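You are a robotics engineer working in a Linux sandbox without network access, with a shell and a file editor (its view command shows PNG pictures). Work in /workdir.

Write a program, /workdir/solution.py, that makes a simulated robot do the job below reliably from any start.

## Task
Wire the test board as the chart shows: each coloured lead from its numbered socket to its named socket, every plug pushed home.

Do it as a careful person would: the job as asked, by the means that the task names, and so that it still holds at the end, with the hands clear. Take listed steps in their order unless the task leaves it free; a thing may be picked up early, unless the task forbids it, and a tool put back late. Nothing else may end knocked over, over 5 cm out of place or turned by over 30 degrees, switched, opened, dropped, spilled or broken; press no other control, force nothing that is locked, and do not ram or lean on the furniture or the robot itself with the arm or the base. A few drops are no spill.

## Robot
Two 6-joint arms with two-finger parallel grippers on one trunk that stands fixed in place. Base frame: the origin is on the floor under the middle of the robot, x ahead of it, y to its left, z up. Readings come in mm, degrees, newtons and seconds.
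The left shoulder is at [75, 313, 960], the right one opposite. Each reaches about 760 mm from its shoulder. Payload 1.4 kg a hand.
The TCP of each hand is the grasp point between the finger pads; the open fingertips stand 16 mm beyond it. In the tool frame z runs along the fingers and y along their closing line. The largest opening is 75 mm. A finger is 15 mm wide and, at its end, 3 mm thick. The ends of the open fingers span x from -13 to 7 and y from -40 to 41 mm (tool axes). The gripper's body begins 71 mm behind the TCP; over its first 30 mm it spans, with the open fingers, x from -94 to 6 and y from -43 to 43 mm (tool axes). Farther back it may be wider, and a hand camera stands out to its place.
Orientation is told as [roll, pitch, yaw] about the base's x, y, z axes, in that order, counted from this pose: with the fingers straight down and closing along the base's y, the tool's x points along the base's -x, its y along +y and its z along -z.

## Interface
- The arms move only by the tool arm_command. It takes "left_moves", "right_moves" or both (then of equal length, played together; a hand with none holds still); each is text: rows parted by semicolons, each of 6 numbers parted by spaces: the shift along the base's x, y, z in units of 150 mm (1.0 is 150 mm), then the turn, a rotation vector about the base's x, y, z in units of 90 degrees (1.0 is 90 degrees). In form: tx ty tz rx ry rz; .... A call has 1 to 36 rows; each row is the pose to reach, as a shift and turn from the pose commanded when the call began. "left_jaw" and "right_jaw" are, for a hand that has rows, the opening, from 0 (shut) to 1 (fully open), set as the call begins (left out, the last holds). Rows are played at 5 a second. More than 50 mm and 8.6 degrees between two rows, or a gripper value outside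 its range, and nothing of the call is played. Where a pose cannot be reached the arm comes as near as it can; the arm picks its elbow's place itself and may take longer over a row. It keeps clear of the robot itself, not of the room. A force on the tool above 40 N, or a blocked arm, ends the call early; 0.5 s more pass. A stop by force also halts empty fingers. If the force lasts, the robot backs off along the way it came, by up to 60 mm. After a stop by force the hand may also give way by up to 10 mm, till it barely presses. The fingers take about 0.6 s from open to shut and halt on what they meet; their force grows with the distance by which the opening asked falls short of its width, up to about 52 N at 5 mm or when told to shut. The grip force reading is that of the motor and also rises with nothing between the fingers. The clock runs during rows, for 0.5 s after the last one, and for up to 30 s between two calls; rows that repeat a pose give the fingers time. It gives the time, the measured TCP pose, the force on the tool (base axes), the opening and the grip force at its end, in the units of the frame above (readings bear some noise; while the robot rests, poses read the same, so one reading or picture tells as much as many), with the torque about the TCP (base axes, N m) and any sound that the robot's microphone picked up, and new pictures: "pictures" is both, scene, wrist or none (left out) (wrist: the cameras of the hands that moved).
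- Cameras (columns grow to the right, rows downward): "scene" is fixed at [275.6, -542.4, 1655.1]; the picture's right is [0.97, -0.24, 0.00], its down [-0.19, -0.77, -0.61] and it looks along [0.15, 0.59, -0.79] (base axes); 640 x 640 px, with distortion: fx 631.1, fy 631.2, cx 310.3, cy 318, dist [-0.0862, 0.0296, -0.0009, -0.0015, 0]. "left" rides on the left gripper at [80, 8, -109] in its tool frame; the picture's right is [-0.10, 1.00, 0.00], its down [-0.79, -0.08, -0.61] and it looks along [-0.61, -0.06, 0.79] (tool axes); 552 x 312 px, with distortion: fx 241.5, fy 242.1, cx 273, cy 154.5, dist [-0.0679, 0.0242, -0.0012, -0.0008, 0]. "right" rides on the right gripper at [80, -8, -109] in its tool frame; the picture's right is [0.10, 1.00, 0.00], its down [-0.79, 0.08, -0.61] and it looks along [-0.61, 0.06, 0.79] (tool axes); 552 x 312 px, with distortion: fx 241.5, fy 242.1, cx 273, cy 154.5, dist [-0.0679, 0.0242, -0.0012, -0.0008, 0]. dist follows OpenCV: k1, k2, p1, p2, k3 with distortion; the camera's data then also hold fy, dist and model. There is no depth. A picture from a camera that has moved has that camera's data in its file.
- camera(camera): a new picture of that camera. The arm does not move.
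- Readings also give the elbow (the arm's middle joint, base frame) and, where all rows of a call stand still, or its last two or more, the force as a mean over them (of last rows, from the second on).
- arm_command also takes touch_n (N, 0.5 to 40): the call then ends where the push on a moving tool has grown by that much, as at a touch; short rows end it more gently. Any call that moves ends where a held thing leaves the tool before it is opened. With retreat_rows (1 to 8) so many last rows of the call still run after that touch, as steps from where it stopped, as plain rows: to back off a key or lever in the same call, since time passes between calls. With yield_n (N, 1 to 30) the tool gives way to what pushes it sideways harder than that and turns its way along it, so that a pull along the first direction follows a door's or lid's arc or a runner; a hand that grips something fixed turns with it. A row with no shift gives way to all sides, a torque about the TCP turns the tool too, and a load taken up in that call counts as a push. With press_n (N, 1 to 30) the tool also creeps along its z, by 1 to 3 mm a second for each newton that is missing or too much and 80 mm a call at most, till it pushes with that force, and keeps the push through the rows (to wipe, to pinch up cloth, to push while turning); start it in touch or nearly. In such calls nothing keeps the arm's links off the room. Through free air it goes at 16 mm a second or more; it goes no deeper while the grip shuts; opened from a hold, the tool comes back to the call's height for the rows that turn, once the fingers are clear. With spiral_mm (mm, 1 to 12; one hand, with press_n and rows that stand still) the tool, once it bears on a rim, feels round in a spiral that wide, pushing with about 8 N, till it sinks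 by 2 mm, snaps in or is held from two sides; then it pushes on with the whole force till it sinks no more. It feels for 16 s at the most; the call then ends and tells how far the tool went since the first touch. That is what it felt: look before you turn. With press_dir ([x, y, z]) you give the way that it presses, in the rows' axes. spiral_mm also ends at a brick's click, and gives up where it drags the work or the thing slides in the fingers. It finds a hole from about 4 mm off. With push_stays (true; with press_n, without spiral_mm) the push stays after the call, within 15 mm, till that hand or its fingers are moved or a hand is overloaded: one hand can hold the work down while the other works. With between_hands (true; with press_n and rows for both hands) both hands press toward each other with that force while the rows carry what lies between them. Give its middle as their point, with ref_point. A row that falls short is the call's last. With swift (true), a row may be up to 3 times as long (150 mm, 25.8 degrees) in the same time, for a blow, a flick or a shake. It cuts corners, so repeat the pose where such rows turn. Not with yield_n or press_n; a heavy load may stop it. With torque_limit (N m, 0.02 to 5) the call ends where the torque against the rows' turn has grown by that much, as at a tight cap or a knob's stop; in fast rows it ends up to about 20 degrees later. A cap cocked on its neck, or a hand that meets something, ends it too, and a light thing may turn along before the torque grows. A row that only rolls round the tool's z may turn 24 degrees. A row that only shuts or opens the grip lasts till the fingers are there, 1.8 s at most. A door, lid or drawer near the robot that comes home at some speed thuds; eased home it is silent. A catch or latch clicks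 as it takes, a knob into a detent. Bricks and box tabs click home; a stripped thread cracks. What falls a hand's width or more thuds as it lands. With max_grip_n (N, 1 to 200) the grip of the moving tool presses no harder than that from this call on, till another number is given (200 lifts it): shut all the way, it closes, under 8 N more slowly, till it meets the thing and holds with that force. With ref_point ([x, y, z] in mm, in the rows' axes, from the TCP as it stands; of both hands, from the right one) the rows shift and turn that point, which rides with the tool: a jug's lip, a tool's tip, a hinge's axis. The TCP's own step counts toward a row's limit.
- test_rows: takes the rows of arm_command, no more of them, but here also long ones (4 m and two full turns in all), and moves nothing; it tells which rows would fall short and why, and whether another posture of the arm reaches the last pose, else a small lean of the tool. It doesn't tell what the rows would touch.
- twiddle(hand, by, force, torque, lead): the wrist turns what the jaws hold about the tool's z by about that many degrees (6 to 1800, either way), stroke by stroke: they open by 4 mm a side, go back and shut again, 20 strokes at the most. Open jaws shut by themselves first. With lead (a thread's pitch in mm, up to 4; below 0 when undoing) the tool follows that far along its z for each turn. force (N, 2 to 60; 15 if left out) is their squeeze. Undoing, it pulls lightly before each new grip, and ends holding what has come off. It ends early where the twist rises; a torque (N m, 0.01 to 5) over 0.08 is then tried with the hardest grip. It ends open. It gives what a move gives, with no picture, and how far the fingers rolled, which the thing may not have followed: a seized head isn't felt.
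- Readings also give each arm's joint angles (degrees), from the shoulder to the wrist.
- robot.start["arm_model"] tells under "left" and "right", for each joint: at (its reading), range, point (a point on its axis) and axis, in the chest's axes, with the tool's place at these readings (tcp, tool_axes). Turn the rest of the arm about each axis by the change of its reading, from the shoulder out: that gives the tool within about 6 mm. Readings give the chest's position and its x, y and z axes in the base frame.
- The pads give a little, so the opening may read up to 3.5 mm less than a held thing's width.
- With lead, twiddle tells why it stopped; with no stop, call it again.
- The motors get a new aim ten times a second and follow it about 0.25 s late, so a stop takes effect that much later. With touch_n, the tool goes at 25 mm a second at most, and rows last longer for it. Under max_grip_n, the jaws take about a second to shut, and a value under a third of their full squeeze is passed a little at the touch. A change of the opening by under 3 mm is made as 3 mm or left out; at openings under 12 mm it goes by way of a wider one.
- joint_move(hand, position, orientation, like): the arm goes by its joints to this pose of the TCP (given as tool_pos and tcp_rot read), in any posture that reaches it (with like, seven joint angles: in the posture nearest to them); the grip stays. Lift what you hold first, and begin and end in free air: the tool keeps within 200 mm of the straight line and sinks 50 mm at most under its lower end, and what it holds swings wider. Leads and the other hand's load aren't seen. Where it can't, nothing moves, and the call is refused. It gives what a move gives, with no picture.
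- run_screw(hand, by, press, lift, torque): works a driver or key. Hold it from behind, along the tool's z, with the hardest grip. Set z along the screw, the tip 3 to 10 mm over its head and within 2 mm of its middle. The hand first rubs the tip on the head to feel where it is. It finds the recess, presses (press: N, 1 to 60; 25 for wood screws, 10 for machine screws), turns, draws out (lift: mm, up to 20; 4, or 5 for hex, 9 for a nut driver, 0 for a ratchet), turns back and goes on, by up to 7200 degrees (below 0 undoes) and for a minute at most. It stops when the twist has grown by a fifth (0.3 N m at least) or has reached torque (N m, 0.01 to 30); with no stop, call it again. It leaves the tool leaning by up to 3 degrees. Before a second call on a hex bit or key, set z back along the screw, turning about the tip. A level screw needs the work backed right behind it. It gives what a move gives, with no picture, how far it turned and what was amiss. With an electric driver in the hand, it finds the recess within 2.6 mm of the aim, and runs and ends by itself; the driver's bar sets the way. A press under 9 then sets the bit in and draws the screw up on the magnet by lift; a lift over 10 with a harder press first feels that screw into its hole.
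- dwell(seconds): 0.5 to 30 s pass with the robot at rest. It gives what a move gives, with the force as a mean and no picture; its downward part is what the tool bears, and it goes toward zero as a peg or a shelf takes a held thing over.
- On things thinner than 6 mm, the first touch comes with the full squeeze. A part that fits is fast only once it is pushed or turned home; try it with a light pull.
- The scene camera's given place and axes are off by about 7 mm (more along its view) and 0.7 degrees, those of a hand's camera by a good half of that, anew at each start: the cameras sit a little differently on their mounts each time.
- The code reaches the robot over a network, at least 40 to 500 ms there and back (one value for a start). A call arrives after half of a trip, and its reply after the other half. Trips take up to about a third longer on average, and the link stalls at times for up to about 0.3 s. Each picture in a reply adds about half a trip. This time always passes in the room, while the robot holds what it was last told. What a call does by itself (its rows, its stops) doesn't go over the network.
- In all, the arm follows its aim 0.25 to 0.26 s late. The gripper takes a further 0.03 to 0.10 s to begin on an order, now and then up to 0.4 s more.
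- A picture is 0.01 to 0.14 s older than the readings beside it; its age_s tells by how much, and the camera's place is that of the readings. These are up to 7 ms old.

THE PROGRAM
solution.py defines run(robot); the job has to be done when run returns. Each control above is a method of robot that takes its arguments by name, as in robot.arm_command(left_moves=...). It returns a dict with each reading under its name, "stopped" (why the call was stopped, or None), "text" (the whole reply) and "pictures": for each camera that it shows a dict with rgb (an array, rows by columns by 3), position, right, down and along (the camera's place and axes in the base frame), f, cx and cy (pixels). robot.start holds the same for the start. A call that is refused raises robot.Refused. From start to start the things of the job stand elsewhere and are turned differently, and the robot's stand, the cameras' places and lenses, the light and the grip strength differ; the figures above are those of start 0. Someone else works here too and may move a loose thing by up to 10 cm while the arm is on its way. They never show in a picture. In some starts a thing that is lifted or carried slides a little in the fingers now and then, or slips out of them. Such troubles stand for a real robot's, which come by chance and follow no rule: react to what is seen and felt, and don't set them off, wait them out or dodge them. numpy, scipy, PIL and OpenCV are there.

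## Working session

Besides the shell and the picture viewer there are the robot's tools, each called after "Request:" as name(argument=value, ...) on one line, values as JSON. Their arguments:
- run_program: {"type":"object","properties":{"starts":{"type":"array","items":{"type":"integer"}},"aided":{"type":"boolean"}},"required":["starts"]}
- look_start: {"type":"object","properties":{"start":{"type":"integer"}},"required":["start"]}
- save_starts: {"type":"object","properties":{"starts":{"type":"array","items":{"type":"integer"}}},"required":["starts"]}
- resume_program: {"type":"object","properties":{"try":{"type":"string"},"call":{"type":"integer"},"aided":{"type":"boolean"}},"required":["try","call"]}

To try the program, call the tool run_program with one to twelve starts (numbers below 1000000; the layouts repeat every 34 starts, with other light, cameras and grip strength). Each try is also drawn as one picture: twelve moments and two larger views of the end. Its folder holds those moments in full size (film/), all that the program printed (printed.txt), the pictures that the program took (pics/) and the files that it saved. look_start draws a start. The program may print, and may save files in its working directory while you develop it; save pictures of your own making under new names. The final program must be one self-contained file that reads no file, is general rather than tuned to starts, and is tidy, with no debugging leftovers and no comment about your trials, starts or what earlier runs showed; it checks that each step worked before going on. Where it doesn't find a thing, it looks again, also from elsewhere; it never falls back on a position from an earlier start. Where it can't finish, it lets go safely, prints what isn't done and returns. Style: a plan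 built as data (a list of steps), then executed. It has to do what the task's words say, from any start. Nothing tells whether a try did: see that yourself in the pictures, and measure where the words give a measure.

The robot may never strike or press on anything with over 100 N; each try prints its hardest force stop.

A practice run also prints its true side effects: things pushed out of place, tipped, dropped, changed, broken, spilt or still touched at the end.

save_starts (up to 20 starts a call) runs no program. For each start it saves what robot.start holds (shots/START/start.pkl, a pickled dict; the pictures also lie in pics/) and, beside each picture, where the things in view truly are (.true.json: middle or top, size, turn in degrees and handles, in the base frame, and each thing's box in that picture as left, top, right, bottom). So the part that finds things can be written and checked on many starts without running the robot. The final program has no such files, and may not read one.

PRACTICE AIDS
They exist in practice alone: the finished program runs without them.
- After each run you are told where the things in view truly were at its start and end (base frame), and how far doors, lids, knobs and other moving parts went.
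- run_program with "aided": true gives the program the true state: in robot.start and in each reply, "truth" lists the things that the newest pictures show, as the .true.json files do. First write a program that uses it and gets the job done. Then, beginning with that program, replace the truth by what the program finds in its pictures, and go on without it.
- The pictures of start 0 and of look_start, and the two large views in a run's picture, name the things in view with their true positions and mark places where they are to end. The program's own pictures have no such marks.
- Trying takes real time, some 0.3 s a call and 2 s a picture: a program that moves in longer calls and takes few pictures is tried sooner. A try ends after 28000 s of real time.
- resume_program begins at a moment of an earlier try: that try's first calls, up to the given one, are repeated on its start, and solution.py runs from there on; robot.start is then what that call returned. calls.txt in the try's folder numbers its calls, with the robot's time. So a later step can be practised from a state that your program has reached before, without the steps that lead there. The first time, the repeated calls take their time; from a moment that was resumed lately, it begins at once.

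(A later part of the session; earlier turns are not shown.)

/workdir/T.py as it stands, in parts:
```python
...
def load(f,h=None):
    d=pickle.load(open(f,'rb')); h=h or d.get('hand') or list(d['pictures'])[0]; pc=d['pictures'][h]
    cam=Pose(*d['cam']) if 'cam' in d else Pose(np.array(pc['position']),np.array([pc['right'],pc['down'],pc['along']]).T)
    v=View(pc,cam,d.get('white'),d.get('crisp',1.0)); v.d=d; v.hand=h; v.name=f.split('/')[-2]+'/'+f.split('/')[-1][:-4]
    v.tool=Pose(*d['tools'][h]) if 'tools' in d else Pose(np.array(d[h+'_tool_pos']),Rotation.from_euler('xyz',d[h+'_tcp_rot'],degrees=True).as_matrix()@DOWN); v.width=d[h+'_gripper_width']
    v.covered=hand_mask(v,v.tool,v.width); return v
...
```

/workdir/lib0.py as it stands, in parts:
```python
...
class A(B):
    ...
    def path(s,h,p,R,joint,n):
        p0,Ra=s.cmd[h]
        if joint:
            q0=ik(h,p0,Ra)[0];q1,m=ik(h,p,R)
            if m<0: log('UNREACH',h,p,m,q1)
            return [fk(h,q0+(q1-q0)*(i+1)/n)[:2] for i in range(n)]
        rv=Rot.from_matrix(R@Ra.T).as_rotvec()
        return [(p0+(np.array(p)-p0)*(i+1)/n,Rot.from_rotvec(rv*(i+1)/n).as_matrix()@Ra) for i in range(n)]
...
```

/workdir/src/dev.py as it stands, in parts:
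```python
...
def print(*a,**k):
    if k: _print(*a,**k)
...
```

View /workdir/v/a.png

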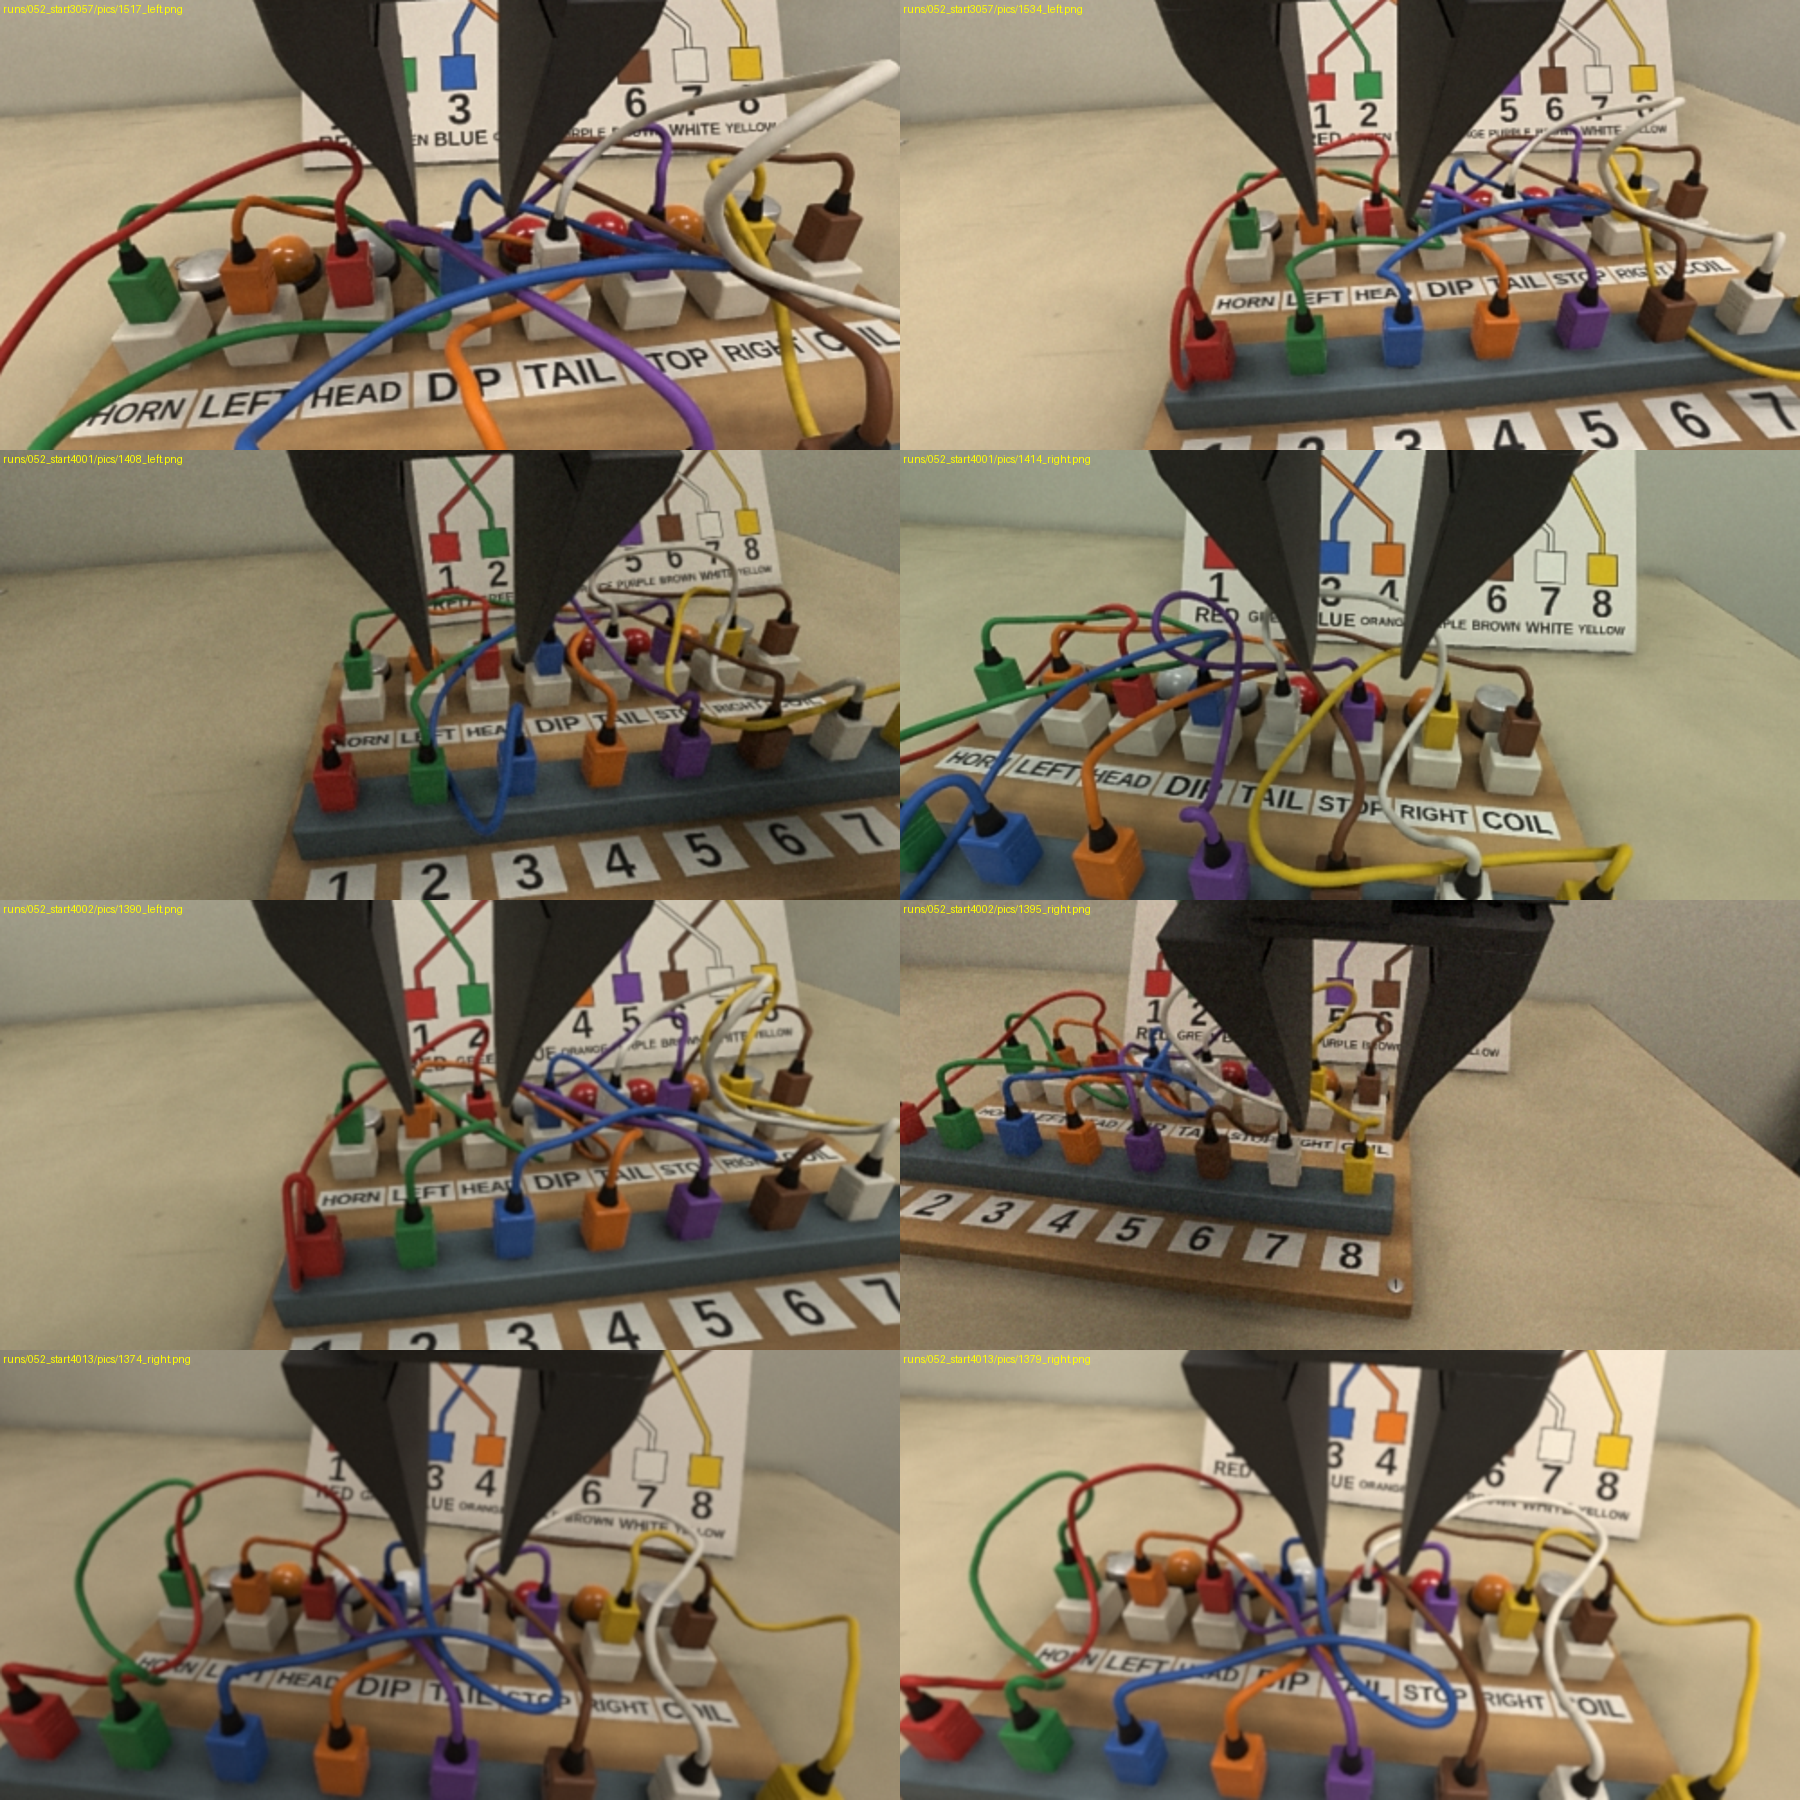

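View /workdir/v/b.png

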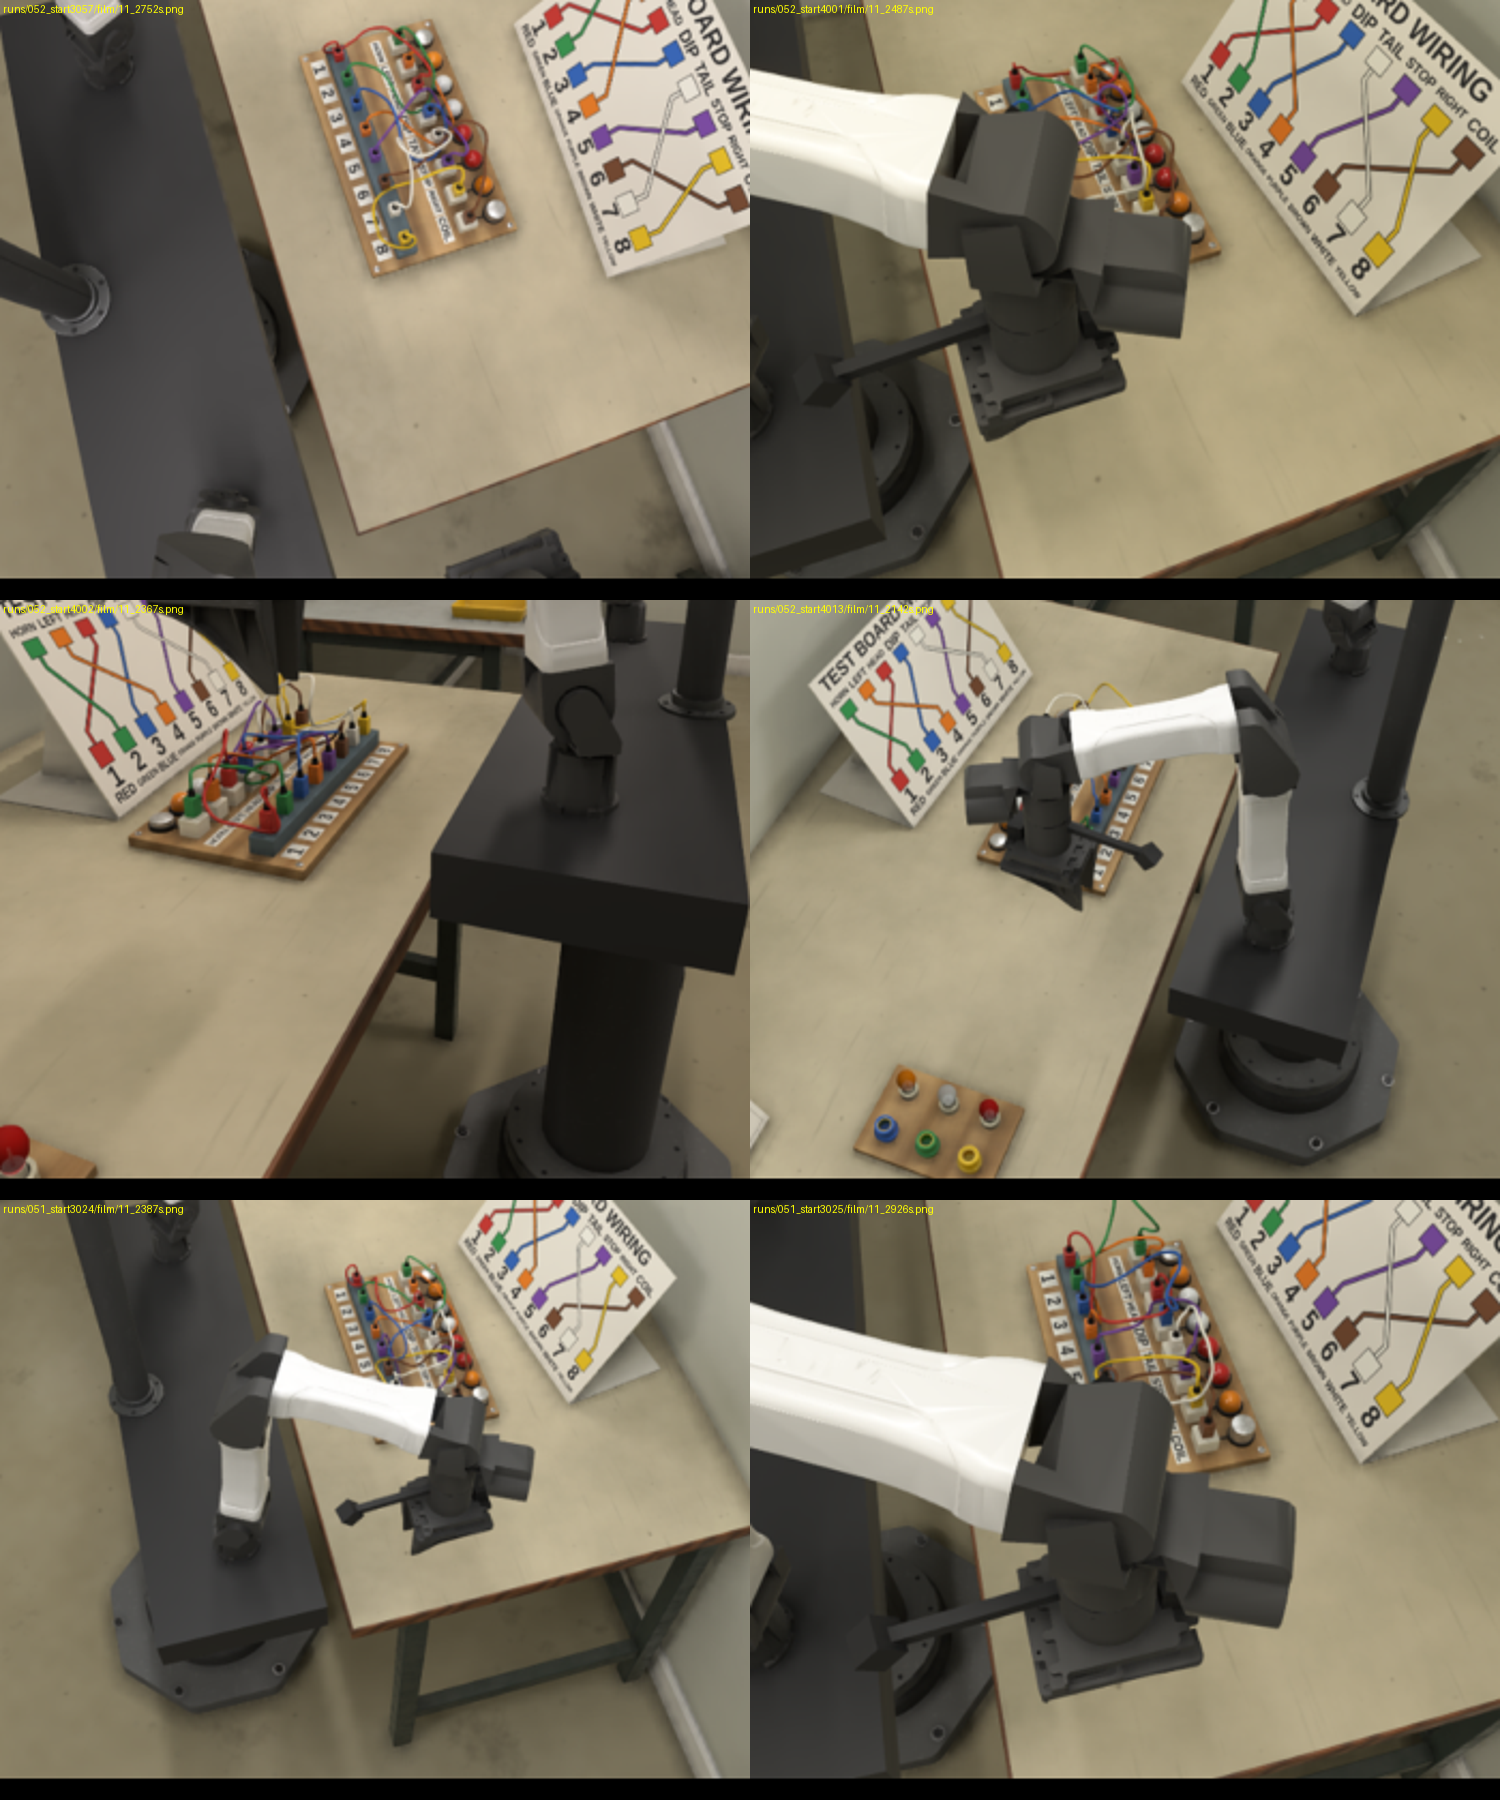

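```bash
cd /workdir && python3 - <<'E'
import glob,os,json,numpy as np,cv2
from PIL import Image,ImageDraw
fs=sorted(glob.glob('runs/052_start3057/pics/*.png'),key=lambda f:int(os.path.basename(f).split('_')[0]))
sel=[]
for f in fs[-70:]:
    j=json.load(open(f[:-4]+'.json')); R=np.array([j['right'],j['down'],j['along']]); c=R@(np.array([474,131,780.])-j['position'])
    if c[2]<60 or c[2]>330: continue
    u,v=j['cx']+j['f']*c[0]/c[2],j['cy']+j['f']*c[1]/c[2]
    if 40<u<512 and 20<v<292: sel.append((f,u,v,c[2]))
print(len(sel)); sel=sel[::max(1,len(sel)//12)][-11:]+sel[-1:]
S=Image.new('RGB',(1600,1200))
for i,(f,u,v,z) in enumerate(sel[:12]):
    h=int(241*48/z)
    im=Image.open(f).convert('RGB').crop((int(u-h),int(v-h),int(u+h),int(v+h))).rotate(180).resize((400,400),Image.BICUBIC); ImageDraw.Draw(im).text((3,3),os.path.basename(f),fill='yellow'); S.paste(im,(400*(i%4),400*(i//4)))
S.save('v/a.png')
E
for r in 050_start3018 050_start3020; do echo $r; cat runs/$r/printed.txt; grep -E "lead: |all leads|not done" runs/$r/log.txt | cut -c1-110 | sort | uniq -c; done; ./S 050_start3018 2>/dev/null | tail -25 | cut -c1-160
```

```text
36
050_start3018
050_start3020

orange(l): pick@50 give@74 take@88 catc@100 plug@115 take@144 plug@162
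green(l): pick@188 give@213 take@225 catc@239 plug@253 take@283 plug@301
purple(l): pick@326 give@347 take@359 catc@373 plug@388 take@420 plug@437
brown(l): pick@466 take@490 catc@505 plug@521 take@551 plug@571
yellow(l): pick@647 take@671 catc@686 plug@703 take@735 plug@754
red(l): pick@818 take@842 catc@856 plug@870 take@944 plug@961
blue(l): pick@1009 take@1029 catc@1044 plug@1060 take@1101 plug@1120!insert<its plug did n> give@1436 take@1454 plug@1473!insert<its plug did n> give@2098 take@
white(l): pick@3169 give@3193 take@3207 catc@3222 plug@3236 take@3290 plug@3309
call(3): end@10:43:05END [('re', 2), ('gr', 2), ('bl', 2), ('or', 2), ('pu', 2), ('br', 2), ('wh', 2), ('ye', 2)] t 5285.9
```

View /workdir/v/a.png

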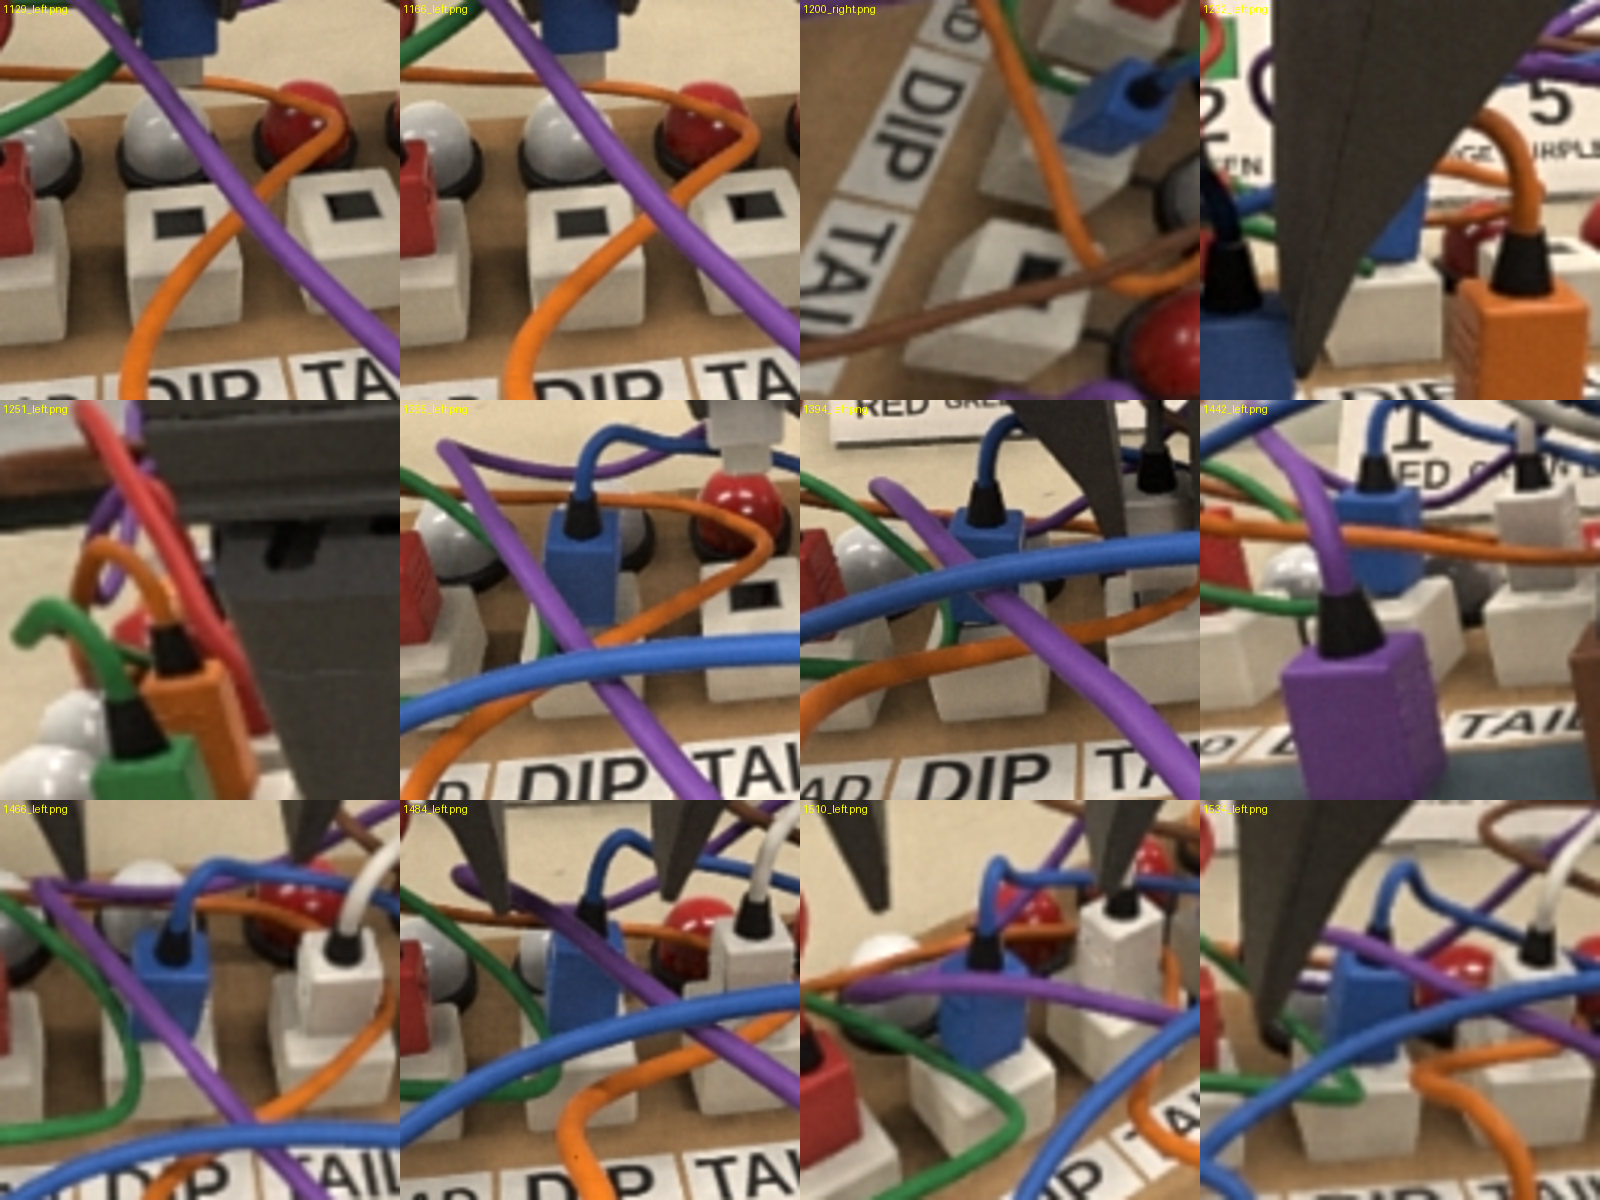

